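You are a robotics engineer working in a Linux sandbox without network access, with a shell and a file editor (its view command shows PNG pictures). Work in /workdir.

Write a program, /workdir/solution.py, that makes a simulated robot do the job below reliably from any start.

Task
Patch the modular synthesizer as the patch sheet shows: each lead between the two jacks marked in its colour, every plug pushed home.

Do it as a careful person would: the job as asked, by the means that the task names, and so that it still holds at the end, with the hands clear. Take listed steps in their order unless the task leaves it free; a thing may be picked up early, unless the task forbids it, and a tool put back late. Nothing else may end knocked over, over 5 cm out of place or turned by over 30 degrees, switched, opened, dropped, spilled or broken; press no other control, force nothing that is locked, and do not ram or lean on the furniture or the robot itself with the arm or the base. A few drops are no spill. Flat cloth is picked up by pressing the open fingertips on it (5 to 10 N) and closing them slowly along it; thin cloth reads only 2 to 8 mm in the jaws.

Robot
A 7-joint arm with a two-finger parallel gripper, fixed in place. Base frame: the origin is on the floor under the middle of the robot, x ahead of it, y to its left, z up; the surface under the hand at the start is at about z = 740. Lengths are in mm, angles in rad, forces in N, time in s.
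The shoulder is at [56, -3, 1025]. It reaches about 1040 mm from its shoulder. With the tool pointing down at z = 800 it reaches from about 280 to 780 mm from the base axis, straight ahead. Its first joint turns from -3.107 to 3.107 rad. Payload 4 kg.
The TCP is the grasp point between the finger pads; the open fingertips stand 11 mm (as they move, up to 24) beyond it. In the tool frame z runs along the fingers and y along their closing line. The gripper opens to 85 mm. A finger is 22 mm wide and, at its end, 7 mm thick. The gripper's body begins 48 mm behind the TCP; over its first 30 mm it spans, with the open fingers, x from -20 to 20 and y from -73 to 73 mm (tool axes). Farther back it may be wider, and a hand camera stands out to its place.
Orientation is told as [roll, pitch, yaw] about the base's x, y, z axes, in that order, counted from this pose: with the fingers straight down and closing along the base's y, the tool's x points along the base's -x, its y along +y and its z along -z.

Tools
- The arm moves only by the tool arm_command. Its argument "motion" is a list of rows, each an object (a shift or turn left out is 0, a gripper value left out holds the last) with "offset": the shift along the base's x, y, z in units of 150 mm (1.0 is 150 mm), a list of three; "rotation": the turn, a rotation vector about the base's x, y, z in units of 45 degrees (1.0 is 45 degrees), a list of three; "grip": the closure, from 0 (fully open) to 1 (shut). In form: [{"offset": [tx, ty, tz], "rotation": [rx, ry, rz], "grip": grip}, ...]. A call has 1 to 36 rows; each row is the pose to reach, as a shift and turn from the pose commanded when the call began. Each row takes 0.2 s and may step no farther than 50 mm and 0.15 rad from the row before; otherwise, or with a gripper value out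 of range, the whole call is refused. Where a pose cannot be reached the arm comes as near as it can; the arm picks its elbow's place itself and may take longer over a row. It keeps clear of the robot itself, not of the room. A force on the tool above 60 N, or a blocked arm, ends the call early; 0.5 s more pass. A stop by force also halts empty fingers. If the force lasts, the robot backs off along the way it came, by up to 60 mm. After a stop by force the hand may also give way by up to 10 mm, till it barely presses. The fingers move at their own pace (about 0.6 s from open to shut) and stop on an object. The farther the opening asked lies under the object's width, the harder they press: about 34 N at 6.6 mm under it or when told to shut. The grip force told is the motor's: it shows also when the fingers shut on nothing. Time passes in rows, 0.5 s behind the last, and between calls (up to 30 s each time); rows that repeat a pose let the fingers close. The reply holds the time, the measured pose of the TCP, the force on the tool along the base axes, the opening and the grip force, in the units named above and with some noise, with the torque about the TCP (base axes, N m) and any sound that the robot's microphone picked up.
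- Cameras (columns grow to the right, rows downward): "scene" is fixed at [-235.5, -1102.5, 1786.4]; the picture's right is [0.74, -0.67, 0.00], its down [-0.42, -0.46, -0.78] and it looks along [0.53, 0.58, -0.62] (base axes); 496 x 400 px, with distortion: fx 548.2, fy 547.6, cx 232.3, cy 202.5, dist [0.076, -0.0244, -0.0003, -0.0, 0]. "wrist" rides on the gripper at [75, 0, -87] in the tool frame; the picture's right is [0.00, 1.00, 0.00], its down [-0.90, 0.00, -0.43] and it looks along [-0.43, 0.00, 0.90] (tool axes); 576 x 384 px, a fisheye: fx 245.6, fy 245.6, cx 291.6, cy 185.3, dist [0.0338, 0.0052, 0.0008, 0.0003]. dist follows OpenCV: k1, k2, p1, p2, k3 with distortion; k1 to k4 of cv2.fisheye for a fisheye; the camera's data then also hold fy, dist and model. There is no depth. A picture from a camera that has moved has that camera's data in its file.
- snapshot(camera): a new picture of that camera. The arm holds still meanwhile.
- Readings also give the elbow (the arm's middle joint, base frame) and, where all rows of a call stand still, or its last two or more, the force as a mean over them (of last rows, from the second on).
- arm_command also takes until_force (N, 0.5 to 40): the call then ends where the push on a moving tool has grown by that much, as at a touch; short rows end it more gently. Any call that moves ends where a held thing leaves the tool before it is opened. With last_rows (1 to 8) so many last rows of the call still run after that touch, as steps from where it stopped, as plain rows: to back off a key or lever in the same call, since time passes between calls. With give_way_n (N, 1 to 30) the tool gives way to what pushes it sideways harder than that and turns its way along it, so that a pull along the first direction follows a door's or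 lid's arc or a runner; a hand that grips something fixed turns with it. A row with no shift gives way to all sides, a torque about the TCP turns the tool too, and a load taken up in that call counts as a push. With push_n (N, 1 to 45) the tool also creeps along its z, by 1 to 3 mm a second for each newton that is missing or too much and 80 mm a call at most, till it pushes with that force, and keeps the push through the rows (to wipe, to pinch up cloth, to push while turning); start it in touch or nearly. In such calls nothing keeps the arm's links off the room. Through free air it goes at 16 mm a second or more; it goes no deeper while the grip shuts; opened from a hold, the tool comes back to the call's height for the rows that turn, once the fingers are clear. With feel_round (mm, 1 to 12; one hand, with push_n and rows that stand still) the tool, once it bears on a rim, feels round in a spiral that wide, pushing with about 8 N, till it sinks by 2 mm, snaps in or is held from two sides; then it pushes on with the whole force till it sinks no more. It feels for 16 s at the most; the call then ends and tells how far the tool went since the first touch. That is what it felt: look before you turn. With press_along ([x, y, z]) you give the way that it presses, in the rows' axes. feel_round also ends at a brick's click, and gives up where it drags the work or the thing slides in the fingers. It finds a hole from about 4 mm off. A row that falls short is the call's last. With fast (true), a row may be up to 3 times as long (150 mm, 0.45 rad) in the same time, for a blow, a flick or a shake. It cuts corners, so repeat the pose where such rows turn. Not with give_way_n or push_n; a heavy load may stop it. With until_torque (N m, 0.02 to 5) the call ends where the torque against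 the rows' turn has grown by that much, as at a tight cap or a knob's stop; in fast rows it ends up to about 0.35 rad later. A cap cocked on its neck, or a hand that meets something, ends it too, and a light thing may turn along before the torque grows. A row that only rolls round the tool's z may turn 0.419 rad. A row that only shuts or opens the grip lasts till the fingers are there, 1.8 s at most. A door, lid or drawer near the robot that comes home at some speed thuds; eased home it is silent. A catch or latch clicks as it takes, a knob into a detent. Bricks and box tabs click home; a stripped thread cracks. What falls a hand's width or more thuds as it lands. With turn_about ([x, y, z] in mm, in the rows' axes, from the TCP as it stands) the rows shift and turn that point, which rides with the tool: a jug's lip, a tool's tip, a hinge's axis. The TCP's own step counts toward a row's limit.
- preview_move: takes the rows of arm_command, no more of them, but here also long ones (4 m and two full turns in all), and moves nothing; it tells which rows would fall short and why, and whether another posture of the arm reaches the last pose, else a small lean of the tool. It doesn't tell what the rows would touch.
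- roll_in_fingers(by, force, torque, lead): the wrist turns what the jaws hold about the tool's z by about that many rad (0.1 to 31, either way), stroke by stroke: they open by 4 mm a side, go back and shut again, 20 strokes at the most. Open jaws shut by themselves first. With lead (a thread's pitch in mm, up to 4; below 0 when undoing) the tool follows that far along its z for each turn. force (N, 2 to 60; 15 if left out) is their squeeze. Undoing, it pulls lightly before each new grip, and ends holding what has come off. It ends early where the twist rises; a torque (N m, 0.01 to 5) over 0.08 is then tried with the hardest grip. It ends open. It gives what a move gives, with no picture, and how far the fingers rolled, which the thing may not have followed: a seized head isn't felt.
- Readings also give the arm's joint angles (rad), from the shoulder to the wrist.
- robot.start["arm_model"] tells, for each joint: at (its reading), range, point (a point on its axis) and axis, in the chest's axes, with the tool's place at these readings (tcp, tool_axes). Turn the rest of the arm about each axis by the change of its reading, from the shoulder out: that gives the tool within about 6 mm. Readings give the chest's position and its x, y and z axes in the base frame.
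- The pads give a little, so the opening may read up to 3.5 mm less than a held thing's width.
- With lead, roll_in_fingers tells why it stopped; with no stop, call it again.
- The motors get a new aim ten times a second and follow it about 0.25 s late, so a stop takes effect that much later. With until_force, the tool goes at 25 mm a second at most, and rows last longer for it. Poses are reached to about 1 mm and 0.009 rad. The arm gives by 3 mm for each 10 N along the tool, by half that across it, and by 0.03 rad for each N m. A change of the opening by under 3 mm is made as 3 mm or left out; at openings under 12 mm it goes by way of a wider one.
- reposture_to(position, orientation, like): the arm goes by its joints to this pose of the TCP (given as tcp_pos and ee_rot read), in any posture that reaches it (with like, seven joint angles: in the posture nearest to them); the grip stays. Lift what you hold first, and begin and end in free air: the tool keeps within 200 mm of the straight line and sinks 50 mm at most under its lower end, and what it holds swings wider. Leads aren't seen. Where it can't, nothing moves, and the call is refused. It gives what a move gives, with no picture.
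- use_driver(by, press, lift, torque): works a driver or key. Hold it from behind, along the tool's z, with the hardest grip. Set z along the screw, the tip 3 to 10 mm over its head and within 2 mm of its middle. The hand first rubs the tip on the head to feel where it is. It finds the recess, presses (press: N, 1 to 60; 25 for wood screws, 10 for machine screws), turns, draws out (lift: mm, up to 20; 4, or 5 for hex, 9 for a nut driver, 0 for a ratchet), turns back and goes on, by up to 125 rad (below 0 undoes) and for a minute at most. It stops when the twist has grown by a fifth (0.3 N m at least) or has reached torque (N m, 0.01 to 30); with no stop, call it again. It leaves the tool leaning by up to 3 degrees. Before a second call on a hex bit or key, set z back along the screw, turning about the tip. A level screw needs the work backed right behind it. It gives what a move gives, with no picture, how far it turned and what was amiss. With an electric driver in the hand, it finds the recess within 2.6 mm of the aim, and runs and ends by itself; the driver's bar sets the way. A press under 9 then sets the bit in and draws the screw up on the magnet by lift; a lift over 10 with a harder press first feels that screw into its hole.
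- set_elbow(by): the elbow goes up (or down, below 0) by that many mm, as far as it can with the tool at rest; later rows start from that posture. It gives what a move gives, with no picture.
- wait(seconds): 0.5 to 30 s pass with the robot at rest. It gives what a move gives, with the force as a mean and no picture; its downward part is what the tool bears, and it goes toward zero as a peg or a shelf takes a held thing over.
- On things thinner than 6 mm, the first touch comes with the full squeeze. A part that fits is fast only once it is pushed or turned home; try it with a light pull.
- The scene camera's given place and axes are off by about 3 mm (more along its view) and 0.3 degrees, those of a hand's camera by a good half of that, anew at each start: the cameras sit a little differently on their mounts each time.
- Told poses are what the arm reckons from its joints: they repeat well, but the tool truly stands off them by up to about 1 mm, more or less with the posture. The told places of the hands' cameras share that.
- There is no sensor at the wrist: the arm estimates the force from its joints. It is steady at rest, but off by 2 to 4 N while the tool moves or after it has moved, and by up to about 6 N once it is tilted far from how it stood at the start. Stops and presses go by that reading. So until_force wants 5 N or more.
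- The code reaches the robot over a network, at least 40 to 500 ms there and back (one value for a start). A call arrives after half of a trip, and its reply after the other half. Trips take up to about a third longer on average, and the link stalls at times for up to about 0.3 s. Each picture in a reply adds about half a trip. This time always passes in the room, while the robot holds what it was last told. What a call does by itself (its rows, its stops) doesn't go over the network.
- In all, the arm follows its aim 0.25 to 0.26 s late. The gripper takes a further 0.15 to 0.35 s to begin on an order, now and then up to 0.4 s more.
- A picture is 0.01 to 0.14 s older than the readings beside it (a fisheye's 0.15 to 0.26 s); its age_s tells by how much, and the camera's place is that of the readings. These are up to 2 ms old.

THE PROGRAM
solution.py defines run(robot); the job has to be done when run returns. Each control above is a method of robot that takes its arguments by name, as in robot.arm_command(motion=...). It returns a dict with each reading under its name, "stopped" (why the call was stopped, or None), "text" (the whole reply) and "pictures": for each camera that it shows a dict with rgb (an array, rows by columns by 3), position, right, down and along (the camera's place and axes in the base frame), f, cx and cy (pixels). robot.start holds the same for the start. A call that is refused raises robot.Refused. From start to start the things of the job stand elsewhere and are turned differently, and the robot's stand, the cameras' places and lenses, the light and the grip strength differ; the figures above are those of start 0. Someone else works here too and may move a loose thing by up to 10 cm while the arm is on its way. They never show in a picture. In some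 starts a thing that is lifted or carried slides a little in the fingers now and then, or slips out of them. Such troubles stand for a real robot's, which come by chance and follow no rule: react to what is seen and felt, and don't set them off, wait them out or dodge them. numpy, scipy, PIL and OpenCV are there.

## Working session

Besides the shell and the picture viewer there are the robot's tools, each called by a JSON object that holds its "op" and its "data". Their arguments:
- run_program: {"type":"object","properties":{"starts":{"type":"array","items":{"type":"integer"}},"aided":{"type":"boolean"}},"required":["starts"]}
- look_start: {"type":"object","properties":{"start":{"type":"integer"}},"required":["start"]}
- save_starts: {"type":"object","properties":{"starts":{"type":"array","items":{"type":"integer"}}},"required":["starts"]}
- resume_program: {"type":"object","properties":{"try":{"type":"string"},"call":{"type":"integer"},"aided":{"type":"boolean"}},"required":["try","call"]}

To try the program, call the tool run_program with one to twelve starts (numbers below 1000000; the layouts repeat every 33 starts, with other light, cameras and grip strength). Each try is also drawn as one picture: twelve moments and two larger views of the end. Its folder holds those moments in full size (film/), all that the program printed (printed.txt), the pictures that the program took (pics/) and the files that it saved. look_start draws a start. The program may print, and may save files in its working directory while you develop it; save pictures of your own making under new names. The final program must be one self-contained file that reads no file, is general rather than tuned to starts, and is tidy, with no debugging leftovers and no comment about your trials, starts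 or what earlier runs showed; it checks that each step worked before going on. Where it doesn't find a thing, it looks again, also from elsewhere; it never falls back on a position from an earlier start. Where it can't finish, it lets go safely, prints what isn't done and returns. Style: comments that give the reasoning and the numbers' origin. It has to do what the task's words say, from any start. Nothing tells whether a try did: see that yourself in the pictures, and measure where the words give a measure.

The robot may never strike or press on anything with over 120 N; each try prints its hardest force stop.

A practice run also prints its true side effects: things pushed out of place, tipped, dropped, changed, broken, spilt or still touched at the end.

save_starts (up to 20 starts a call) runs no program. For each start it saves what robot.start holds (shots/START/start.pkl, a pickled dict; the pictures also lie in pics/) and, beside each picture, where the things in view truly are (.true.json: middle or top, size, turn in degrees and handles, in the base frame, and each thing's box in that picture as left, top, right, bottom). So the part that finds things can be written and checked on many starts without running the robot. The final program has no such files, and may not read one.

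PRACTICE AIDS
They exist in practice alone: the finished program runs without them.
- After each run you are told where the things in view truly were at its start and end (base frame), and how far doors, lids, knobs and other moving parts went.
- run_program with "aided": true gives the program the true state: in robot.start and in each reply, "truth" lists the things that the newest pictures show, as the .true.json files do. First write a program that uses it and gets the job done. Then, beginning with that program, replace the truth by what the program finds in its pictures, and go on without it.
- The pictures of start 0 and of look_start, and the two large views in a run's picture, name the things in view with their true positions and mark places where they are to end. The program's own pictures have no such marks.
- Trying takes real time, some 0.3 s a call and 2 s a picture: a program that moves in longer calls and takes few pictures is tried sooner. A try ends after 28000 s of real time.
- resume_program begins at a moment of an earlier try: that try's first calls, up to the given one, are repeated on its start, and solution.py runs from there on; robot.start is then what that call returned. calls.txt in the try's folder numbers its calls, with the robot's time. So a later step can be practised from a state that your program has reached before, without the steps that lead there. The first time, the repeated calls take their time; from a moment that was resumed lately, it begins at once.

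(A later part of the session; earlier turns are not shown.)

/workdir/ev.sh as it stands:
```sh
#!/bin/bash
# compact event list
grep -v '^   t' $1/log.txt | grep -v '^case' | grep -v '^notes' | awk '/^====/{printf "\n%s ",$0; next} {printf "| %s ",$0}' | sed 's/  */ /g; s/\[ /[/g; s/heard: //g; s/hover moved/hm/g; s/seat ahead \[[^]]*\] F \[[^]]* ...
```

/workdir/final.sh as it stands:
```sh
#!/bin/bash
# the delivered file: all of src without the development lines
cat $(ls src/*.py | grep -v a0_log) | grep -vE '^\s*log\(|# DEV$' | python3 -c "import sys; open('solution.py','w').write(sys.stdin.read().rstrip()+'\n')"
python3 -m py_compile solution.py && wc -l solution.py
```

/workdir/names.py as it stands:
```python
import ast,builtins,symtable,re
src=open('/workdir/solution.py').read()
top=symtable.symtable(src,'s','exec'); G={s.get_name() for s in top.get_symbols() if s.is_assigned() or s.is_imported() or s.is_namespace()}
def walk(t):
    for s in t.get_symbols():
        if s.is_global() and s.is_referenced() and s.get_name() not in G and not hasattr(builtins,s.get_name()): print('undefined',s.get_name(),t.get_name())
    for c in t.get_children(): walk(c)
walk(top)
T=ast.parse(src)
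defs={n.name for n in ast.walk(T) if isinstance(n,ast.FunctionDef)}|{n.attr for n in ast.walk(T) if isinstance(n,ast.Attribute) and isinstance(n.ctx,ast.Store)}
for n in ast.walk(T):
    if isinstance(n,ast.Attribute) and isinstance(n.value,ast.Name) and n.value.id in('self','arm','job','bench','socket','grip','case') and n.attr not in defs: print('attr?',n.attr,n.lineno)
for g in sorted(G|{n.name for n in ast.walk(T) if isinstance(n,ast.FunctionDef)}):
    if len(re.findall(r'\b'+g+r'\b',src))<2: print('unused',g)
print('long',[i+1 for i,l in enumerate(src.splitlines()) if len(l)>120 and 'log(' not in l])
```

```bash
cd /workdir; ./ev.sh runs/026_start185 | sed -n '8,10p' | sed 's/ | gap [-0-9]* None [0-9.]*//g' ; ./ev.sh runs/026_start244 | sed -n '2p;7p' | sed 's/ | gap [-0-9]* None [0-9.]*//g'; grep -c "^ends \[array" runs/026*/log.txt; grep -h -B2 "^ends \[array" runs/026*/log.txt | grep -B1 "^ends" | grep -v "^found" | head -30 | cut -c1-200
```

```text
== 3 orange | f [405 -76 754] h1 [435 -78 754] h-0 | hm 1.1 m0.94 | picked w=10.3 touch 749.6 r -0.3 m [3.4 -0.5 21.7] | TROUBLE FORCED put-back | f [296 130 754] h132 | ends [array([296., 130., 754])] | TROUBLE no way to take a loose orange plug | f [296 129 754] h131 | drag to [371 -99 754] | pinched 3.0 at [414 -3 739] touch 749.2 | f [337 75 754] h167 [355 -32 755] h3 p7 | hm 8.7 m0.90 | hm 1.0 m0.86 | picked w=10.6 touch 749.6 r -0.3 m [3.6 -0.3 21.6] | slip -0.7 w=10.6 | felt 3 depth 9.2 off [-0.2 -9.2 -0.5] | S 14.1 snap | S 14.2 
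== 1 orange | f [185 -74 746] h-14 | ends [array([185., -74., 746])] | fish [203 77 833] [145 90 956] [146 90 956] [146 90 956] [88 172 785] | pinched 2.7 at [203 77 811] touch 740.0 | f [115 56 746] h-14 | ends [array([115., 56., 746])] | fish [155 145 768] [135 121 992] [172 90 992] [210 90 953] [111 107 780] | pinched 3.0 at [155 145 746] touch 740.6 | ends [] | fish [172 71 817] [138 90 948] [140 90 948] [140 90 948] [140 190 786] | pinched 2.3 at [172 71 795] touch 740.0 | TROUBLE the orange lead is caught | f [124 155 750] h-91 p19 | hm 5.3 m0.99 | picked w=11.0 touch 741.5 r -0.1 m [0.6 0.5 16.4] | slip -1.5 w=11.0 | room 0.0 lean [10 0] | TROUBLE no room for the fingers at the jack | f [130 157 750] h-105 p21 | ends [array([130., 157., 750])] | fish [50 145 792] [50 145 960] [290 90 960] [290 90 863] [244 156 772] | pinched 1.9 at [50 145 770] touch 740.0 | ends [] | fish [159 127 781] [159 127 1000] [215 90 1000] [266 90 918] [167 107 777] | pinched 0.0 at [159 127 759] touch 753.0 | TROUBLE the fingers closed to 0.0 mm, not on one cable | f [166 143 746] h-101 | TROUBLE the orange plug is not where it was seen | ends [] | fish [182 143 786] [148 113 996] [175 90 996] [219 90 948] [219 190 780] | pinched 0.0 at [182 143 764] touch 740.0 | TROUBLE the fingers closed to 0.0 mm, not on one cable | ends [] | fish [95 183 786] [95 183 920] [290 90 920] [290 90 823] [260 133 768] | pinched 2.7 at [95 183 764] touch 740.0 | f [183 89 747] h-22 p8 | drag to [165 176 754] | pinched 2.3 at [170 131 754] touch 740.6 | ends [] | fish [178 121 760] [141 93 972] [157 90 972] [157 90 972] [59 107 783] | pinched 10.6 at [178 121 738] touch 740.6 | TROUBLE the fingers closed to 10.6 mm, not on one cable 
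== -7 red | f [-214 -51 754] h1 [-244 -50 754] h2 | drag to [-204 113 754] | pinched 2.7 at [-209 38 749] touch 748.6 | f [-207 19 754] h4 [-242 -6 754] h-3 | hm 0.7 m0.98 | picked w=10.3 touch 749.3 r -0.6 m [2.9 0.2 21.6] | TROUBLE FORCED put-back | f [-207 17 754] h15 [-237 19 754] h17 | drag to [-211 105 754] | pinched 3.0 at [-224 62 749] touch 748.5 | f [-201 41 754] h21 [-224 61 754] h14 | hm 1.3 m0.98 | picked w=10.3 touch 749.4 r -0.5 m [3 -0.1 21.8] | slip 0.0 w=10.3 | felt -7 depth 8.4 off [0.2 -8.4 -0.6] | S 13.9 snap | S 14.0 
== 6 green | f [225 -74 754] h4 [255 -77 754] h5 | drag to [236 90 754] | pinched 3.2 at [230 0 751] touch 748.9 | f [225 11 754] h4 [259 -23 754] h11 | hm 0.9 m0.99 | picked w=10.9 touch 747.5 r -2.4 m [3.9 0.7 21.6] | TROUBLE FORCED put-back | f [225 9 754] h-7 [247 6 754] h1 | drag to [218 217 754] | pinched 2.6 at [213 172 743] touch 740.9 | f [225 53 754] h-5 [246 50 754] h-1 | drag to [133 237 754] | pinched 0.0 at [216 172 743] touch 747.0 | TROUBLE the fingers closed to 0.0 mm, not on one cable | f [225 53 754] h-6 [247 49 754] h-2 | drag to [222 231 754] | pinched 3.2 at [214 186 743] touch 739.9 | f [215 94 746] h-1 [247 80 754] h3 | drag to [135 233 754] | pinched 3.2 at [218 199 741] touch 739.9 | f [189 139 747] h-39 p8 [233 135 754] h-26 | hm 2.2 m0.99 | picked w=10.9 touch 739.3 r -1.1 m [3.4 -0 18.1] | slip 0.0 w=10.2 | felt 6 depth 6.6 off [0.6 -6.6 -3.8] | S 8.4 | S 9.2 | S 13.7 snap | S 13.7 
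== 0 purple | f [200 11 746] h-27 | ends [array([200., 11., 746])] | fish [81 126 760] [81 126 980] [205 90 980] [219 90 968] [161 172 782] | pinched 0.0 at [81 126 738] touch 739.3 | TROUBLE the fingers closed to 0.0 mm, not on one cable | f [200 9 746] h-23 | drag to [273 198 754] | pinched 3.2 at [145 94 753] touch 742.4 | f [214 131 746] h21 | ends [array([214., 131., 746])] | fish [224 232 817] [186 170 1000] [256 90 1000] [290 90 918] [192 107 777] | pinched 2.9 at [224 232 795] touch 740.0 | f [207 152 746] h150 | ends [array([207., 152., 746])] | fish [265 58 826] [254 90 1000] [249 90 1000] [290 90 923] [290 190 778] | pinched 3.2 at [265 58 804] touch 740.0 | TROUBLE no loose purple plug was found | ends [] | fish [243 232 761] [240 228 970] [290 90 970] [290 90 873] [240 162 772] | pinched 2.9 at [243 232 739] touch 739.5 | f [328 130 756] h-36 p12 | hm 1.6 m0.99 | picked w=10.2 touch 746.3 r -2.0 m [3.2 0 17.5] | TROUBLE FORCED put-back | f [334 134 754] h-36 | hm 1.4 m0.99 | picked w=11.2 touch 748.1 r -1.8 m [3.3 0.6 21.9] | slip 0.2 w=11.2 | felt 0 depth 9.2 off [0.7 -9.2 -1.7] | S 14.3 snap | S 14.3 
runs/026_start131/log.txt:2
runs/026_start148/log.txt:2
runs/026_start185/log.txt:6
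runs/026_start244/log.txt:6
notes [0.74 0.55 0.4  2.42 0.91 0.02] [258. 127. 754.] -7
ends [array([246., -13., 754.]), array([246., -13., 754.])]
--
notes 
ends [array([309.,  47., 754.]), array([309.,  47., 754.])]
--
ends [array([370., 112., 754.])]
--
notes 
ends [array([-335.,   18.,  754.]), array([-335.,   18.,  754.])]
--
ends [array([296., 130., 754.])]
--
ends [array([185., -74., 746.])]
--
ends [array([115.,  56., 746.])]
--
ends [array([130., 157., 750.])]
--
ends [array([-330.,  -46.,  764.])]
--
ends [array([-311.,  228.,  749.])]
--
ends [array([200.,  11., 746.])]
--
ends [array([214., 131., 746.])]
--
ends [array([207., 152., 746.])]
--
ends [array([295., 120., 754.])]
```

View /workdir/runs/026_start185/film.png

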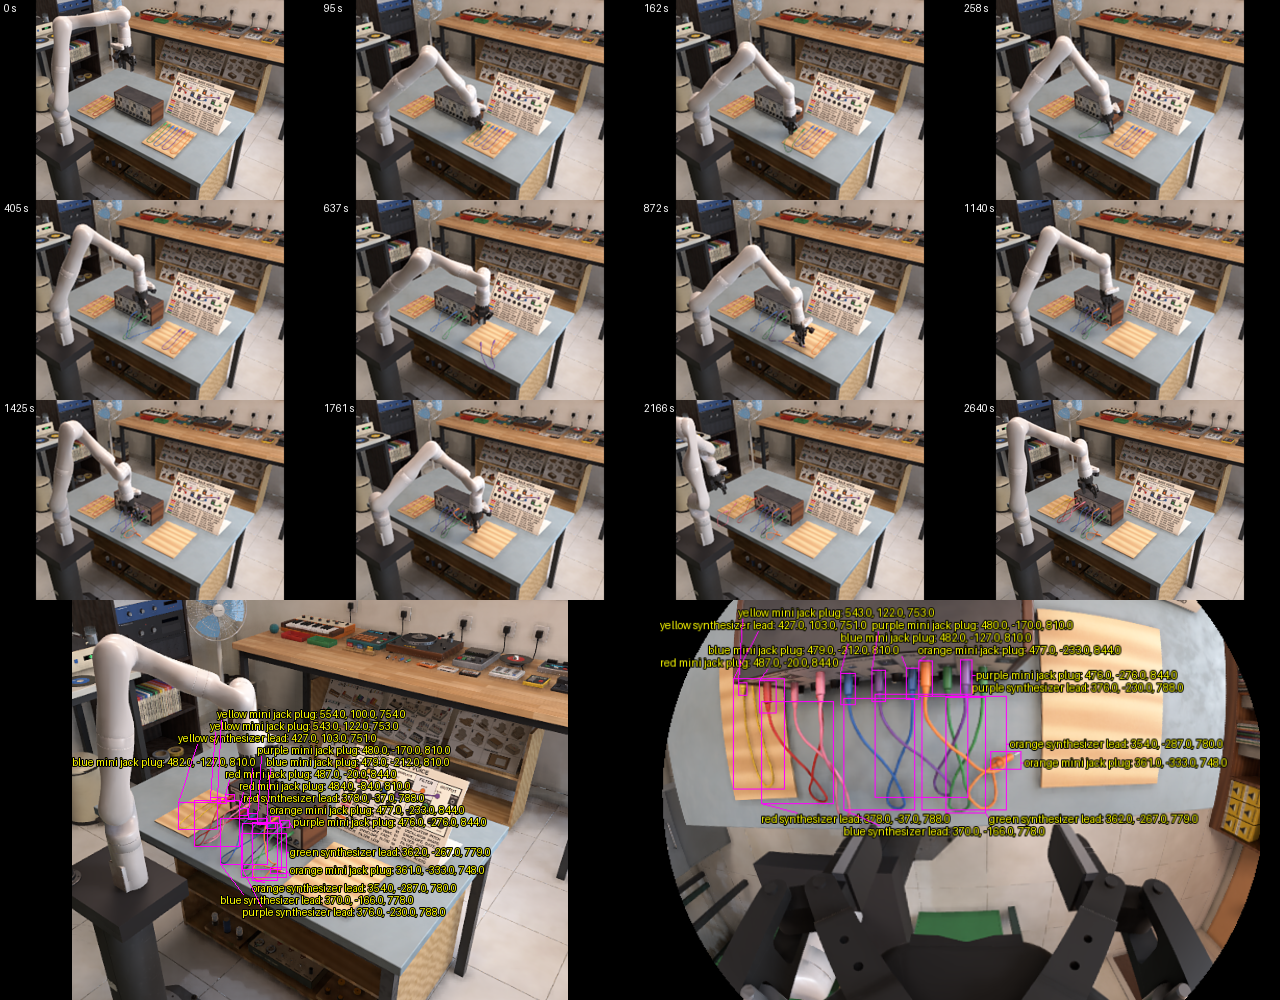

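```bash
cd /workdir; ./final.sh; python3 names.py; grep -nE "log\(|DEV|notes|self\.last|self\.thick|open\(|FORCED|start [0-9]|trial" solution.py; awk 'length>120{print FILENAME": "FNR": "length}' solution.py; grep -n -A28 "def find_plugs" solution.py; grep -n -A24 "def fish_out" solution.py; grep -n -A22 "def pick" solution.py
```

```text
1653 solution.py
unused run
long []
133:        self.grey = np.log(self.rgb.mean(2) + 12)       # a logarithm ignores the light's strength; 12 damps grain
198:    level = np.log(rgb + 10)
287:    small = cv2.resize(np.log(blur(drawing.image, cell)), None, fx=0.5 / cell, fy=0.5 / cell,
340:        model = blur(np.log(blur(drawing.image, 1.6 * steps[0], 1.6 * steps[1])),
722:            layers.append(np.log(np.clip(np.maximum(ground.share[colour], hidden), 0.06, 0.7) / 0.06))
1126:    def find_plugs(self, colour, search):
1127-        """The loose plugs of this colour, the inner one first, and the sight that shows them."""
1128-        case = self.bench.case
1129-
1130-        def look(place):
1131-            sight = self.look_down(place)
1132-            plugs = filter(self.untried, sight.plugs(colour, np.arange(TABLE_Z + 4, TABLE_Z + 50, 3)))
1133-            return [sight.settled(plug) for plug in plugs][:2 - len(self.anchors(colour))], sight
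1134-
1135-        last = self.lying.get(colour, case.point(400, -50, 0))
1136-        side = np.sign(case.local(last)[0])
1137-        for place in [last] + [case.point(side * u, d, 0) for u, d in SEARCH if search]:
1138-            plugs, sight = look(place)
1139-            if plugs and plugs[0].distance(place) > 120:        # a slanting view: look again from above
1140-                plugs, sight = look(plugs[0].middle)
1141-            if plugs:
1142-                plugs.sort(key=lambda plug: abs(case.local(plug.middle)[0]))
1143-                self.lying[colour] = np.mean([plug.middle for plug in plugs], 0)
1144-                break
1145-            if not self.anchors(colour) and self.plan_lift(sight.strands(colour, sight.clumps(colour)), sight, colour):
1146-                break       # no plug shows, but the lead can be fished out here
1147-        return plugs, sight
1148-
1149-    def gap(self, view, jack):
1150-        """How much bare pin shows at a jack, or None where its plug is not in it."""
1151-        outs = np.arange(30, -8, -0.25)
1152-        # Follow the barrel's top toward the panel; its outer half must have the lead's colour.
1153-        ridge = self.bench.case.point(jack * PITCH + np.array([-2, 0, 2]), outs[:, None], jack_z(jack) + 5)
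1154-        end = barrel_end(view, self.patch[jack], ridge, outs < 14)
1337:    def fish_out(self, colour, plugs, sight):
1338-        """Lift a lead whose plug is hidden or hemmed in out into the open; true if it was moved."""
1339-        case, anchors = self.bench.case, self.anchors(colour)
1340-        ends = plugs if plugs or anchors else sight.clumps(colour)
1341-        plan = self.plan_lift(sight.strands(colour, ends), sight, colour)
1342-        if plan is None and anchors:
1343-            sight = self.look_down(anchors[0].point(-80))
1344-            cable = [(LEAD - 5 * i, Spot(spot.middle, spot.heading + np.pi, -spot.pitch))
1345-                     for i, spot in enumerate(sight.cable(colour, anchors[0], LEAD))]
1346-            plan = self.plan_lift(cable, sight, colour)
1347-        if plan is None:
1348-            return False
1349-        grip, way = plan
1350-        self.lifts += 1
1351-        self.pinch(grip)
1352-        self.lying[colour] = way[-2].tips
1353-        # It stops at less than would slide the case. Where the lift ends early, the rest may still do.
1354-        if self.arm.move(*way, step=20, until_force=10) and self.arm.move(*way[-2:], step=20, until_force=10):
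1355-            self.in_vain.append(grip.spot.middle)
1356-            raise Trouble(f"the {colour} lead is caught")
1357-        self.let_go()
1358-        return True
1359-
1360-    def aim_at(self, plug, grip, colour):
1361-        """Hover over the plug, and set the grip by a close look."""
1378:    def pick(self, grip):
1379-        """Take the plug; returns its middle in the tool frame."""
1380-        arm, plug = self.arm, grip.spot.shifted(-GRIP_AT)
1381-        touch = self.touch_down(grip) or TABLE_Z
1382-        # Touch tells the surface's height better than sight does, unless the plug lies
1383-        # on something, or a finger met something else than the surface under it.
1384-        rise, usual = touch - grip.corner - grip.level, np.median(self.rises or [0])
1385-        if plug.underside() > grip.level + 1:
1386-            rise = 0.0
1387-        elif abs(rise - usual) < (2.5 if self.rises else 3.5):      # a cable or a board's edge makes 4 mm
1388-            self.rises.append(rise)
1389-        elif touch > TABLE_Z + grip.corner + usual + 2.5:
1390-            rise = usual
1391-        if touch > grip.spot.middle[2] + rise - 2:
1392-            raise Trouble("a finger came down on something")
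1393-        arm.move(grip.pose.at_height(max(touch + 0.5, grip.pose.tips[2])))
1394-        arm.move(opening=0)
1395-        if not self.holds_plug():
1396-            raise Trouble(f"the fingers closed to {arm.width:.1f} mm, not on one plug")
1397-        middle = (plug.middle + rise * UP - arm.pose.tcp) @ arm.pose.axes
1398-        return middle * [1, 0, 1]
1399-
1400-    def carry(self, grip):
```

{"op": "run_program", "data": {"starts": [330,331,332,333,338,341,342,344,356,361]}}

```text
start 330: the program ran to its end; ended at 989 s after 470 calls; force stops 0; side effects: none; picture: runs/027_start330/film.png
truly, at the start (base frame, mm): red synthesizer lead middle [381.0, 107.0, 750.0]; red mini jack plug middle [504.0, 122.0, 753.0], turned -90.0 degrees; red mini jack plug middle [504.0, 92.0, 753.0], turned -90.0 degrees; orange synthesizer lead middle [381.0, -542.0, 750.0]; orange mini jack plug middle [504.0, -527.0, 753.0], turned -90.0 degrees; orange mini jack plug middle [504.0, -557.0, 753.0], turned -90.0 degrees; blue synthesizer lead middle [381.0, -426.0, 750.0]; blue mini jack plug middle [504.0, -411.0, 753.0], turned -90.0 degrees; blue mini jack plug middle [504.0, -441.0, 753.0], turned -90.0 degrees; purple synthesizer lead middle [381.0, -484.0, 750.0]; purple mini jack plug middle [504.0, -469.0, 753.0], turned -90.0 degrees; purple mini jack plug middle [504.0, -499.0, 753.0], turned -90.0 degrees; yellow synthesizer lead middle [381.0, 165.0, 750.0]; yellow mini jack plug middle [504.0, 180.0, 753.0], turned -90.0 degrees; yellow mini jack plug middle [504.0, 150.0, 753.0], turned -90.0 degrees; green synthesizer lead middle [381.0, -368.0, 750.0]
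truly, at the end (base frame, mm): red synthesizer lead middle [369.0, 12.0, 787.0]; red mini jack plug middle [477.0, 35.0, 844.0], turned -89.0 degrees; orange synthesizer lead middle [373.0, -154.0, 798.0]; orange mini jack plug middle [479.0, -178.0, 844.0], turned -89.0 degrees; orange mini jack plug middle [479.0, -135.0, 844.0], turned -89.0 degrees; blue synthesizer lead middle [367.0, -117.0, 778.0]; blue mini jack plug middle [479.0, -157.0, 810.0], turned -89.0 degrees; blue mini jack plug middle [478.0, -72.0, 810.0], turned -89.0 degrees; purple synthesizer lead middle [378.0, -177.0, 788.0]; purple mini jack plug middle [480.0, -221.0, 844.0], turned -90.0 degrees; purple mini jack plug middle [479.0, -114.0, 810.0], turned -89.0 degrees; yellow synthesizer lead middle [372.0, -51.0, 803.0]; yellow mini jack plug middle [478.0, -93.0, 844.0], turned -90.0 degrees; yellow mini jack plug middle [477.0, -7.0, 844.0], turned -89.0 degrees; green synthesizer lead middle [366.0, -225.0, 778.0]; green mini jack plug middle [480.0, -242.0, 810.0], turned -89.0 degrees
All 14 plugs are home.

start 331: the program ran to its end; ended at 984 s after 477 calls; force stops 0; side effects: none; picture: runs/027_start331/film.png
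truly, at the start (base frame, mm): red synthesizer lead middle [487.0, -123.0, 750.0]; red mini jack plug middle [584.0, -199.0, 753.0], turned -135.0 degrees; orange synthesizer lead middle [9.0, -569.0, 750.0]; orange mini jack plug middle [109.0, -642.0, 753.0], turned -133.0 degrees; orange mini jack plug middle [89.0, -664.0, 753.0], turned -133.0 degrees; blue synthesizer lead middle [88.0, -484.0, 750.0]; blue mini jack plug middle [188.0, -557.0, 753.0], turned -133.0 degrees; blue mini jack plug middle [168.0, -579.0, 753.0], turned -133.0 degrees; purple synthesizer lead middle [49.0, -527.0, 750.0]; purple mini jack plug middle [149.0, -599.0, 753.0], turned -133.0 degrees; purple mini jack plug middle [128.0, -621.0, 753.0], turned -133.0 degrees; yellow synthesizer lead middle [528.0, -82.0, 750.0]; yellow mini jack plug middle [625.0, -158.0, 753.0], turned -135.0 degrees; yellow mini jack plug middle [604.0, -179.0, 753.0], turned -135.0 degrees; green synthesizer lead middle [128.0, -442.0, 750.0]; green mini jack plug middle [228.0, -514.0, 753.0], turned -133.0 degrees
truly, at the end (base frame, mm): red synthesizer lead middle [381.0, -151.0, 788.0]; red mini jack plug middle [423.0, -259.0, 810.0], turned -138.0 degrees; red mini jack plug middle [470.0, -215.0, 844.0], turned -137.0 degrees; orange synthesizer lead middle [259.0, -267.0, 797.0]; orange mini jack plug middle [313.0, -360.0, 844.0], turned -138.0 degrees; orange mini jack plug middle [344.0, -331.0, 844.0], turned -137.0 degrees; blue synthesizer lead middle [284.0, -236.0, 777.0]; blue mini jack plug middle [329.0, -345.0, 810.0], turned -138.0 degrees; blue mini jack plug middle [391.0, -288.0, 810.0], turned -137.0 degrees; purple synthesizer lead middle [246.0, -283.0, 788.0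]; purple mini jack plug middle [282.0, -389.0, 844.0], turned -138.0 degrees; purple mini jack plug middle [360.0, -317.0, 810.0], turned -137.0 degrees; yellow synthesizer lead middle [332.0, -196.0, 807.0]; yellow mini jack plug middle [376.0, -302.0, 844.0], turned -137.0 degrees; yellow mini jack plug middle [439.0, -244.0, 844.0], turned -137.0 degrees; green synthesizer lead middle [201.0, -308.0, 778.0]
yellow lead, jack 3 from the left: the yellow plug did not find its jack
All 14 plugs are home.

start 332: the program ran to its end; ended at 1559 s after 681 calls; force stops 0; side effects: none; picture: runs/027_start332/film.png
truly, at the start (base frame, mm): red synthesizer lead middle [626.0, -179.0, 750.0]; red mini jack plug middle [718.0, -262.0, 753.0], turned -139.0 degrees; red mini jack plug middle [695.0, -282.0, 753.0], turned -139.0 degrees; orange synthesizer lead middle [177.0, -669.0, 750.0]; orange mini jack plug middle [279.0, -739.0, 753.0], turned -132.0 degrees; orange mini jack plug middle [259.0, -762.0, 753.0], turned -131.0 degrees; blue synthesizer lead middle [254.0, -582.0, 750.0]; blue mini jack plug middle [356.0, -652.0, 753.0], turned -132.0 degrees; blue mini jack plug middle [336.0, -675.0, 753.0], turned -131.0 degrees; purple synthesizer lead middle [216.0, -626.0, 750.0]; purple mini jack plug middle [317.0, -696.0, 753.0], turned -132.0 degrees; purple mini jack plug middle [297.0, -718.0, 753.0], turned -131.0 degrees; yellow synthesizer lead middle [670.0, -141.0, 750.0]; yellow mini jack plug middle [762.0, -224.0, 753.0], turned -139.0 degrees; yellow mini jack plug middle [739.0, -244.0, 753.0], turned -139.0 degrees; green synthesizer lead middle [292.0, -539.0, 750.0]
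truly, at the end (base frame, mm): red synthesizer lead middle [521.0, -247.0, 788.0]; red mini jack plug middle [566.0, -354.0, 810.0], turned -136.0 degrees; red mini jack plug middle [611.0, -309.0, 844.0], turned -136.0 degrees; orange synthesizer lead middle [399.0, -368.0, 798.0]; orange mini jack plug middle [459.0, -458.0, 844.0], turned -136.0 degrees; orange mini jack plug middle [489.0, -428.0, 844.0], turned -136.0 degrees; blue synthesizer lead middle [427.0, -334.0, 777.0]; blue mini jack plug middle [474.0, -443.0, 810.0], turned -136.0 degrees; blue mini jack plug middle [535.0, -384.0, 810.0], turned -135.0 degrees; purple synthesizer lead middle [389.0, -383.0, 787.0]; purple mini jack plug middle [428.0, -488.0, 844.0], turned -136.0 degrees; purple mini jack plug middle [504.0, -414.0, 810.0], turned -135.0 degrees; yellow synthesizer lead middle [475.0, -290.0, 800.0]; yellow mini jack plug middle [581.0, -339.0, 844.0], turned -136.0 degrees; yellow mini jack plug middle [520.0, -399.0, 844.0], turned -136.0 degrees; green synthesizer lead middle [348.0, -407.0, 775.0]
pink lead, jack 2 from the left: the pink plug is not where it was seen
pink lead, jack 2 from the left: the pink plug is not where it was seen
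pink lead, jack 2 from the left: the pink plug is not where it was seen
pink lead, jack 2 from the left: a finger came down on something
pink lead, jack 2 from the left: a finger came down on something
pink lead, jack 2 from the left: no room for the fingers at the jack
All 14 plugs are home.

start 333: the program ran to its end; ended at 1173 s after 487 calls; force stops 0; side effects: none; picture: runs/027_start333/film.png
truly, at the start (base frame, mm): red synthesizer lead middle [193.0, 487.0, 750.0]; red mini jack plug middle [270.0, 584.0, 753.0], turned -45.0 degrees; red mini jack plug middle [291.0, 563.0, 753.0], turned -45.0 degrees; orange synthesizer lead middle [650.0, 17.0, 750.0]; orange mini jack plug middle [718.0, 120.0, 753.0], turned -40.0 degrees; orange mini jack plug middle [741.0, 101.0, 753.0], turned -40.0 degrees; blue synthesizer lead middle [562.0, 92.0, 750.0]; blue mini jack plug middle [630.0, 195.0, 753.0], turned -40.0 degrees; blue mini jack plug middle [653.0, 176.0, 753.0], turned -40.0 degrees; purple synthesizer lead middle [606.0, 55.0, 750.0]; purple mini jack plug middle [674.0, 158.0, 753.0], turned -40.0 degrees; purple mini jack plug middle [697.0, 138.0, 753.0], turned -40.0 degrees; yellow synthesizer lead middle [153.0, 528.0, 750.0]; yellow mini jack plug middle [229.0, 625.0, 753.0], turned -45.0 degrees; yellow mini jack plug middle [250.0, 604.0, 753.0], turned -45.0 degrees; green synthesizer lead middle [518.0, 130.0, 750.0]
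truly, at the end (base frame, mm): red synthesizer lead middle [227.0, 357.0, 789.0]; red mini jack plug middle [326.0, 411.0, 810.0], turned -44.0 degrees; red mini jack plug middle [279.0, 455.0, 844.0], turned -43.0 degrees; orange synthesizer lead middle [348.0, 246.0, 798.0]; orange mini jack plug middle [435.0, 310.0, 844.0], turned -43.0 degrees; orange mini jack plug middle [404.0, 339.0, 844.0], turned -43.0 degrees; blue synthesizer lead middle [313.0, 272.0, 777.0]; blue mini jack plug middle [419.0, 324.0, 810.0], turned -43.0 degrees; blue mini jack plug middle [357.0, 382.0, 810.0], turned -42.0 degrees; purple synthesizer lead middle [364.0, 236.0, 787.0]; purple mini jack plug middle [466.0, 280.0, 844.0], turned -43.0 degrees; purple mini jack plug middle [388.0, 353.0, 810.0], turned -42.0 degrees; yellow synthesizer lead middle [269.0, 316.0, 809.0]; yellow mini jack plug middle [373.0, 368.0, 844.0], turned -44.0 degrees; yellow mini jack plug middle [310.0, 426.0, 844.0], turned -43.0 degrees; green synthesizer lead middle [389.0, 196.0, 778.0]
All 14 plugs are home.

start 338: the program ran to its end; ended at 843 s after 408 calls; force stops 0; side effects: none; picture: runs/027_start338/film.png
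truly, at the start (base frame, mm): red synthesizer lead middle [487.0, -194.0, 750.0]; red mini jack plug middle [584.0, -270.0, 753.0], turned -135.0 degrees; red mini jack plug middle [563.0, -291.0, 753.0], turned -135.0 degrees; orange synthesizer lead middle [28.0, -662.0, 750.0]; orange mini jack plug middle [130.0, -731.0, 753.0], turned -131.0 degrees; orange mini jack plug middle [110.0, -754.0, 753.0], turned -131.0 degrees; blue synthesizer lead middle [104.0, -574.0, 750.0]; blue mini jack plug middle [206.0, -644.0, 753.0], turned -131.0 degrees; blue mini jack plug middle [186.0, -667.0, 753.0], turned -131.0 degrees; purple synthesizer lead middle [66.0, -618.0, 750.0]; purple mini jack plug middle [168.0, -688.0, 753.0], turned -131.0 degrees; purple mini jack plug middle [148.0, -710.0, 753.0], turned -131.0 degrees; yellow synthesizer lead middle [528.0, -153.0, 750.0]; yellow mini jack plug middle [625.0, -229.0, 753.0], turned -135.0 degrees; yellow mini jack plug middle [604.0, -250.0, 753.0], turned -135.0 degrees; green synthesizer lead middle [142.0, -531.0, 750.0]
truly, at the end (base frame, mm): red synthesizer lead middle [380.0, -223.0, 789.0]; red mini jack plug middle [472.0, -282.0, 844.0], turned -134.0 degrees; orange synthesizer lead middle [264.0, -345.0, 797.0]; orange mini jack plug middle [324.0, -435.0, 844.0], turned -134.0 degrees; orange mini jack plug middle [354.0, -405.0, 844.0], turned -134.0 degrees; blue synthesizer lead middle [289.0, -312.0, 777.0]; blue mini jack plug middle [339.0, -420.0, 810.0], turned -134.0 degrees; blue mini jack plug middle [398.0, -359.0, 810.0], turned -133.0 degrees; purple synthesizer lead middle [252.0, -363.0, 787.0]; purple mini jack plug middle [295.0, -466.0, 844.0], turned -134.0 degrees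; purple mini jack plug middle [369.0, -389.0, 810.0], turned -134.0 degrees; yellow synthesizer lead middle [339.0, -264.0, 807.0]; yellow mini jack plug middle [383.0, -374.0, 844.0], turned -134.0 degrees; yellow mini jack plug middle [443.0, -312.0, 844.0], turned -134.0 degrees; green synthesizer lead middle [211.0, -387.0, 778.0]; green mini jack plug middle [280.0, -481.0, 810.0], turned -134.0 degrees
All 14 plugs are home.

start 341: the program ran to its end; ended at 893 s after 427 calls; force stops 0; side effects: none; picture: runs/027_start341/film.png
truly, at the start (base frame, mm): red synthesizer lead middle [437.0, 353.0, 750.0]; red mini jack plug middle [560.0, 370.0, 753.0], turned -89.0 degrees; red mini jack plug middle [560.0, 340.0, 753.0], turned -89.0 degrees; orange synthesizer lead middle [431.0, -292.0, 750.0]; orange mini jack plug middle [554.0, -277.0, 753.0], turned -90.0 degrees; orange mini jack plug middle [554.0, -307.0, 753.0], turned -90.0 degrees; blue synthesizer lead middle [431.0, -176.0, 750.0]; blue mini jack plug middle [554.0, -161.0, 753.0], turned -90.0 degrees; blue mini jack plug middle [554.0, -191.0, 753.0], turned -90.0 degrees; purple synthesizer lead middle [431.0, -234.0, 750.0]; purple mini jack plug middle [554.0, -219.0, 753.0], turned -90.0 degrees; purple mini jack plug middle [554.0, -249.0, 753.0], turned -90.0 degrees; yellow synthesizer lead middle [436.0, 411.0, 750.0]; yellow mini jack plug middle [559.0, 428.0, 753.0], turned -89.0 degrees; yellow mini jack plug middle [559.0, 398.0, 753.0], turned -89.0 degrees; green synthesizer lead middle [431.0, -118.0, 750.0]
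truly, at the end (base frame, mm): red synthesizer lead middle [403.0, 275.0, 788.0]; red mini jack plug middle [502.0, 214.0, 810.0], turned -100.0 degrees; red mini jack plug middle [513.0, 277.0, 844.0], turned -100.0 degrees; orange synthesizer lead middle [376.0, 104.0, 798.0]; orange mini jack plug middle [477.0, 67.0, 844.0], turned -100.0 degrees; orange mini jack plug middle [484.0, 109.0, 844.0], turned -100.0 degrees; blue synthesizer lead middle [377.0, 146.0, 778.0]; blue mini jack plug middle [480.0, 88.0, 810.0], turned -100.0 degrees; blue mini jack plug middle [495.0, 172.0, 810.0], turned -99.0 degrees; purple synthesizer lead middle [377.0, 84.0, 787.0]; purple mini jack plug middle [470.0, 25.0, 844.0], turned -100.0 degrees; purple mini jack plug middle [488.0, 129.0, 810.0], turned -99.0 degrees; yellow synthesizer lead middle [395.0, 213.0, 804.0]; yellow mini jack plug middle [491.0, 151.0, 844.0], turned -100.0 degrees; yellow mini jack plug middle [506.0, 235.0, 844.0], turned -100.0 degrees; green synthesizer lead middle [356.0, 41.0, 779.0]
All 14 plugs are home.

start 342: the program ran to its end; ended at 1047 s after 500 calls; force stops 0; side effects: none; picture: runs/027_start342/film.png
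truly, at the start (base frame, mm): red synthesizer lead middle [416.0, -194.0, 750.0]; red mini jack plug middle [513.0, -270.0, 753.0], turned -135.0 degrees; red mini jack plug middle [492.0, -291.0, 753.0], turned -135.0 degrees; orange synthesizer lead middle [-36.0, -657.0, 750.0]; orange mini jack plug middle [60.0, -734.0, 753.0], turned -135.0 degrees; orange mini jack plug middle [39.0, -755.0, 753.0], turned -135.0 degrees; blue synthesizer lead middle [46.0, -575.0, 750.0]; blue mini jack plug middle [143.0, -652.0, 753.0], turned -135.0 degrees; blue mini jack plug middle [122.0, -673.0, 753.0], turned -135.0 degrees; purple synthesizer lead middle [5.0, -616.0, 750.0]; purple mini jack plug middle [102.0, -693.0, 753.0], turned -135.0 degrees; purple mini jack plug middle [80.0, -714.0, 753.0], turned -135.0 degrees; yellow synthesizer lead middle [457.0, -153.0, 750.0]; yellow mini jack plug middle [554.0, -229.0, 753.0], turned -135.0 degrees; yellow mini jack plug middle [533.0, -250.0, 753.0], turned -135.0 degrees; green synthesizer lead middle [87.0, -535.0, 750.0]
truly, at the end (base frame, mm): red synthesizer lead middle [287.0, -221.0, 789.0]; red mini jack plug middle [341.0, -323.0, 810.0], turned -132.0 degrees; red mini jack plug middle [384.0, -275.0, 844.0], turned -132.0 degrees; orange synthesizer lead middle [178.0, -346.0, 797.0]; orange mini jack plug middle [241.0, -434.0, 844.0], turned -132.0 degrees; orange mini jack plug middle [270.0, -402.0, 844.0], turned -131.0 degrees; blue synthesizer lead middle [201.0, -313.0, 777.0]; blue mini jack plug middle [256.0, -418.0, 810.0], turned -132.0 degrees; blue mini jack plug middle [313.0, -355.0, 810.0], turned -131.0 degrees; purple synthesizer lead middle [167.0, -365.0, 787.0];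 purple mini jack plug middle [213.0, -466.0, 844.0], turned -132.0 degrees; purple mini jack plug middle [284.0, -387.0, 810.0], turned -131.0 degrees; yellow synthesizer lead middle [245.0, -268.0, 808.0]; yellow mini jack plug middle [298.0, -371.0, 844.0], turned -133.0 degrees; yellow mini jack plug middle [355.0, -307.0, 844.0], turned -132.0 degrees; green synthesizer lead middle [126.0, -392.0, 778.0]
red lead, jack 4 from the left: the arm fell short of its aim
All 14 plugs are home.

start 344: the program ran to its end; ended at 1381 s after 553 calls; force stops 0; side effects: none; picture: runs/027_start344/film.png
truly, at the start (base frame, mm): red synthesizer lead middle [381.0, 7.0, 750.0]; red mini jack plug middle [504.0, 22.0, 753.0], turned -90.0 degrees; red mini jack plug middle [504.0, -8.0, 753.0], turned -90.0 degrees; orange synthesizer lead middle [416.0, -670.0, 750.0]; orange mini jack plug middle [528.0, -618.0, 753.0], turned -72.0 degrees; orange mini jack plug middle [537.0, -647.0, 753.0], turned -72.0 degrees; blue synthesizer lead middle [380.0, -559.0, 750.0]; blue mini jack plug middle [493.0, -508.0, 753.0], turned -72.0 degrees; blue mini jack plug middle [502.0, -536.0, 753.0], turned -72.0 degrees; purple synthesizer lead middle [398.0, -615.0, 750.0]; purple mini jack plug middle [510.0, -563.0, 753.0], turned -72.0 degrees; purple mini jack plug middle [520.0, -592.0, 753.0], turned -72.0 degrees; yellow synthesizer lead middle [381.0, 65.0, 750.0]; yellow mini jack plug middle [504.0, 80.0, 753.0], turned -90.0 degrees; yellow mini jack plug middle [504.0, 50.0, 753.0], turned -90.0 degrees; green synthesizer lead middle [363.0, -505.0, 750.0]
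truly, at the end (base frame, mm): red synthesizer lead middle [327.0, -93.0, 789.0]; red mini jack plug middle [436.0, -129.0, 810.0], turned -89.0 degrees; red mini jack plug middle [434.0, -65.0, 844.0], turned -88.0 degrees; orange synthesizer lead middle [342.0, -243.0, 798.0]; orange mini jack plug middle [440.0, -278.0, 844.0], turned 91.0 degrees; orange mini jack plug middle [439.0, -236.0, 844.0], turned 92.0 degrees; blue synthesizer lead middle [327.0, -217.0, 777.0]; blue mini jack plug middle [439.0, -257.0, 810.0], turned -89.0 degrees; blue mini jack plug middle [437.0, -171.0, 810.0], turned -88.0 degrees; purple synthesizer lead middle [338.0, -279.0, 787.0]; purple mini jack plug middle [441.0, -321.0, 844.0], turned -89.0 degrees; purple mini jack plug middle [438.0, -214.0, 810.0], turned -88.0 degrees; yellow synthesizer lead middle [330.0, -152.0, 804.0]; yellow mini jack plug middle [437.0, -193.0, 844.0], turned -89.0 degrees; yellow mini jack plug middle [435.0, -107.0, 844.0], turned -88.0 degrees; green synthesizer lead middle [327.0, -326.0, 777.0]
orange lead, jack 11 from the left: the fingers closed to 14.5 mm, not on one plug
orange lead, jack 11 from the left: the fingers closed to 14.5 mm, not on one plug
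red lead, jack 4 from the left: the red plug has slipped in the fingers
All 14 plugs are home.

start 356: the program ran to its end; ended at 973 s after 453 calls; force stops 0; side effects: none; picture: runs/027_start356/film.png
truly, at the start (base frame, mm): red synthesizer lead middle [581.0, 207.0, 750.0]; red mini jack plug middle [704.0, 222.0, 753.0], turned -90.0 degrees; red mini jack plug middle [704.0, 192.0, 753.0], turned -90.0 degrees; orange synthesizer lead middle [581.0, -442.0, 750.0]; orange mini jack plug middle [704.0, -427.0, 753.0], turned -90.0 degrees; orange mini jack plug middle [704.0, -457.0, 753.0], turned -90.0 degrees; blue synthesizer lead middle [581.0, -326.0, 750.0]; blue mini jack plug middle [704.0, -311.0, 753.0], turned -90.0 degrees; blue mini jack plug middle [704.0, -341.0, 753.0], turned -90.0 degrees; purple synthesizer lead middle [581.0, -384.0, 750.0]; purple mini jack plug middle [704.0, -369.0, 753.0], turned -90.0 degrees; purple mini jack plug middle [704.0, -399.0, 753.0], turned -90.0 degrees; yellow synthesizer lead middle [581.0, 265.0, 750.0]; yellow mini jack plug middle [704.0, 280.0, 753.0], turned -90.0 degrees; yellow mini jack plug middle [704.0, 250.0, 753.0], turned -90.0 degrees; green synthesizer lead middle [581.0, -268.0, 750.0]
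truly, at the end (base frame, mm): red synthesizer lead middle [551.0, 123.0, 788.0]; red mini jack plug middle [651.0, 65.0, 810.0], turned -99.0 degrees; red mini jack plug middle [661.0, 128.0, 844.0], turned -98.0 degrees; orange synthesizer lead middle [528.0, -45.0, 797.0]; orange mini jack plug middle [629.0, -83.0, 844.0], turned -99.0 degrees; orange mini jack plug middle [635.0, -41.0, 844.0], turned -98.0 degrees; blue synthesizer lead middle [528.0, -5.0, 778.0]; blue mini jack plug middle [632.0, -62.0, 810.0], turned -99.0 degrees; blue mini jack plug middle [645.0, 22.0, 810.0], turned -98.0 degrees; purple synthesizer lead middle [529.0, -67.0, 787.0]; purple mini jack plug middle [623.0, -125.0, 844.0], turned -99.0 degrees; purple mini jack plug middle [639.0, -20.0, 810.0], turned -98.0 degrees; yellow synthesizer lead middle [542.0, 56.0, 805.0]; yellow mini jack plug middle [642.0, 1.0, 844.0], turned -98.0 degrees; yellow mini jack plug middle [654.0, 85.0, 844.0], turned -98.0 degrees; green synthesizer lead middle [509.0, -111.0, 777.0]
All 14 plugs are home.

start 361: the program ran to its end; ended at 1239 s after 511 calls; force stops 0; side effects: none; picture: runs/027_start361/film.png
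truly, at the start (base frame, mm): red synthesizer lead middle [381.0, 7.0, 750.0]; red mini jack plug middle [504.0, 22.0, 753.0], turned -90.0 degrees; orange synthesizer lead middle [385.0, -630.0, 750.0]; orange mini jack plug middle [509.0, -625.0, 753.0], turned -95.0 degrees; orange mini jack plug middle [506.0, -655.0, 753.0], turned -95.0 degrees; blue synthesizer lead middle [395.0, -514.0, 750.0]; blue mini jack plug middle [518.0, -509.0, 753.0], turned -95.0 degrees; blue mini jack plug middle [516.0, -539.0, 753.0], turned -95.0 degrees; purple synthesizer lead middle [390.0, -572.0, 750.0]; purple mini jack plug middle [514.0, -567.0, 753.0], turned -95.0 degrees; purple mini jack plug middle [511.0, -597.0, 753.0], turned -95.0 degrees; yellow synthesizer lead middle [381.0, 65.0, 750.0]; yellow mini jack plug middle [504.0, 80.0, 753.0], turned -90.0 degrees; yellow mini jack plug middle [504.0, 50.0, 753.0], turned -90.0 degrees; green synthesizer lead middle [400.0, -457.0, 750.0]; green mini jack plug middle [523.0, -452.0, 753.0], turned -95.0 degrees
truly, at the end (base frame, mm): red synthesizer lead middle [351.0, -77.0, 786.0]; red mini jack plug middle [456.0, -126.0, 810.0], turned -92.0 degrees; red mini jack plug middle [458.0, -62.0, 844.0], turned -92.0 degrees; orange synthesizer lead middle [347.0, -249.0, 797.0]; orange mini jack plug middle [452.0, -275.0, 844.0], turned -92.0 degrees; orange mini jack plug middle [453.0, -233.0, 844.0], turned -91.0 degrees; blue synthesizer lead middle [342.0, -210.0, 778.0]; blue mini jack plug middle [452.0, -254.0, 810.0], turned -92.0 degrees; blue mini jack plug middle [455.0, -169.0, 810.0], turned -91.0 degrees; purple synthesizer lead middle [350.0, -271.0, 787.0]; purple mini jack plug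 middle [450.0, -318.0, 844.0], turned -92.0 degrees; purple mini jack plug middle [453.0, -212.0, 810.0], turned -91.0 degrees; yellow synthesizer lead middle [349.0, -146.0, 805.0]; yellow mini jack plug middle [454.0, -190.0, 844.0], turned -92.0 degrees; yellow mini jack plug middle [457.0, -105.0, 844.0], turned -92.0 degrees; green synthesizer lead middle [336.0, -318.0, 778.0]
purple lead, jack 8 from the left: the purple plug did not find its jack
All 14 plugs are home.
```

```bash
cd /workdir; ls runs/027_start330 runs/027_start330/film | head -40; python3 - <<'E'
import glob,cv2,numpy as np,os
rows=[]
for r in sorted(glob.glob('runs/027_*')):
    fs=sorted(glob.glob(r+'/pics/*_wrist.png'),key=lambda f:int(os.path.basename(f).split('_')[0]))[-3:]
    ims=[cv2.imread(f) for f in fs]
    im=cv2.resize(ims[1][0:190,90:490],None,fx=2,fy=2,interpolation=cv2.INTER_CUBIC)
    cv2.putText(im,r[-3:],(5,25),0,0.8,(255,255,255),2); rows.append(im)
cv2.imwrite('v/end27.png',np.vstack([np.hstack(rows[i:i+2]) for i in range(0,10,2)]))
E
```

```text
runs/027_start330:
calls.txt
film
film.png
pics
printed.txt
solution.py

runs/027_start330/film:
00_0s.png
01_45s.png
02_89s.png
03_137s.png
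04_171s.png
05_228s.png
06_296s.png
07_376s.png
08_472s.png
09_649s.png
10_806s.png
11_989s.png
```

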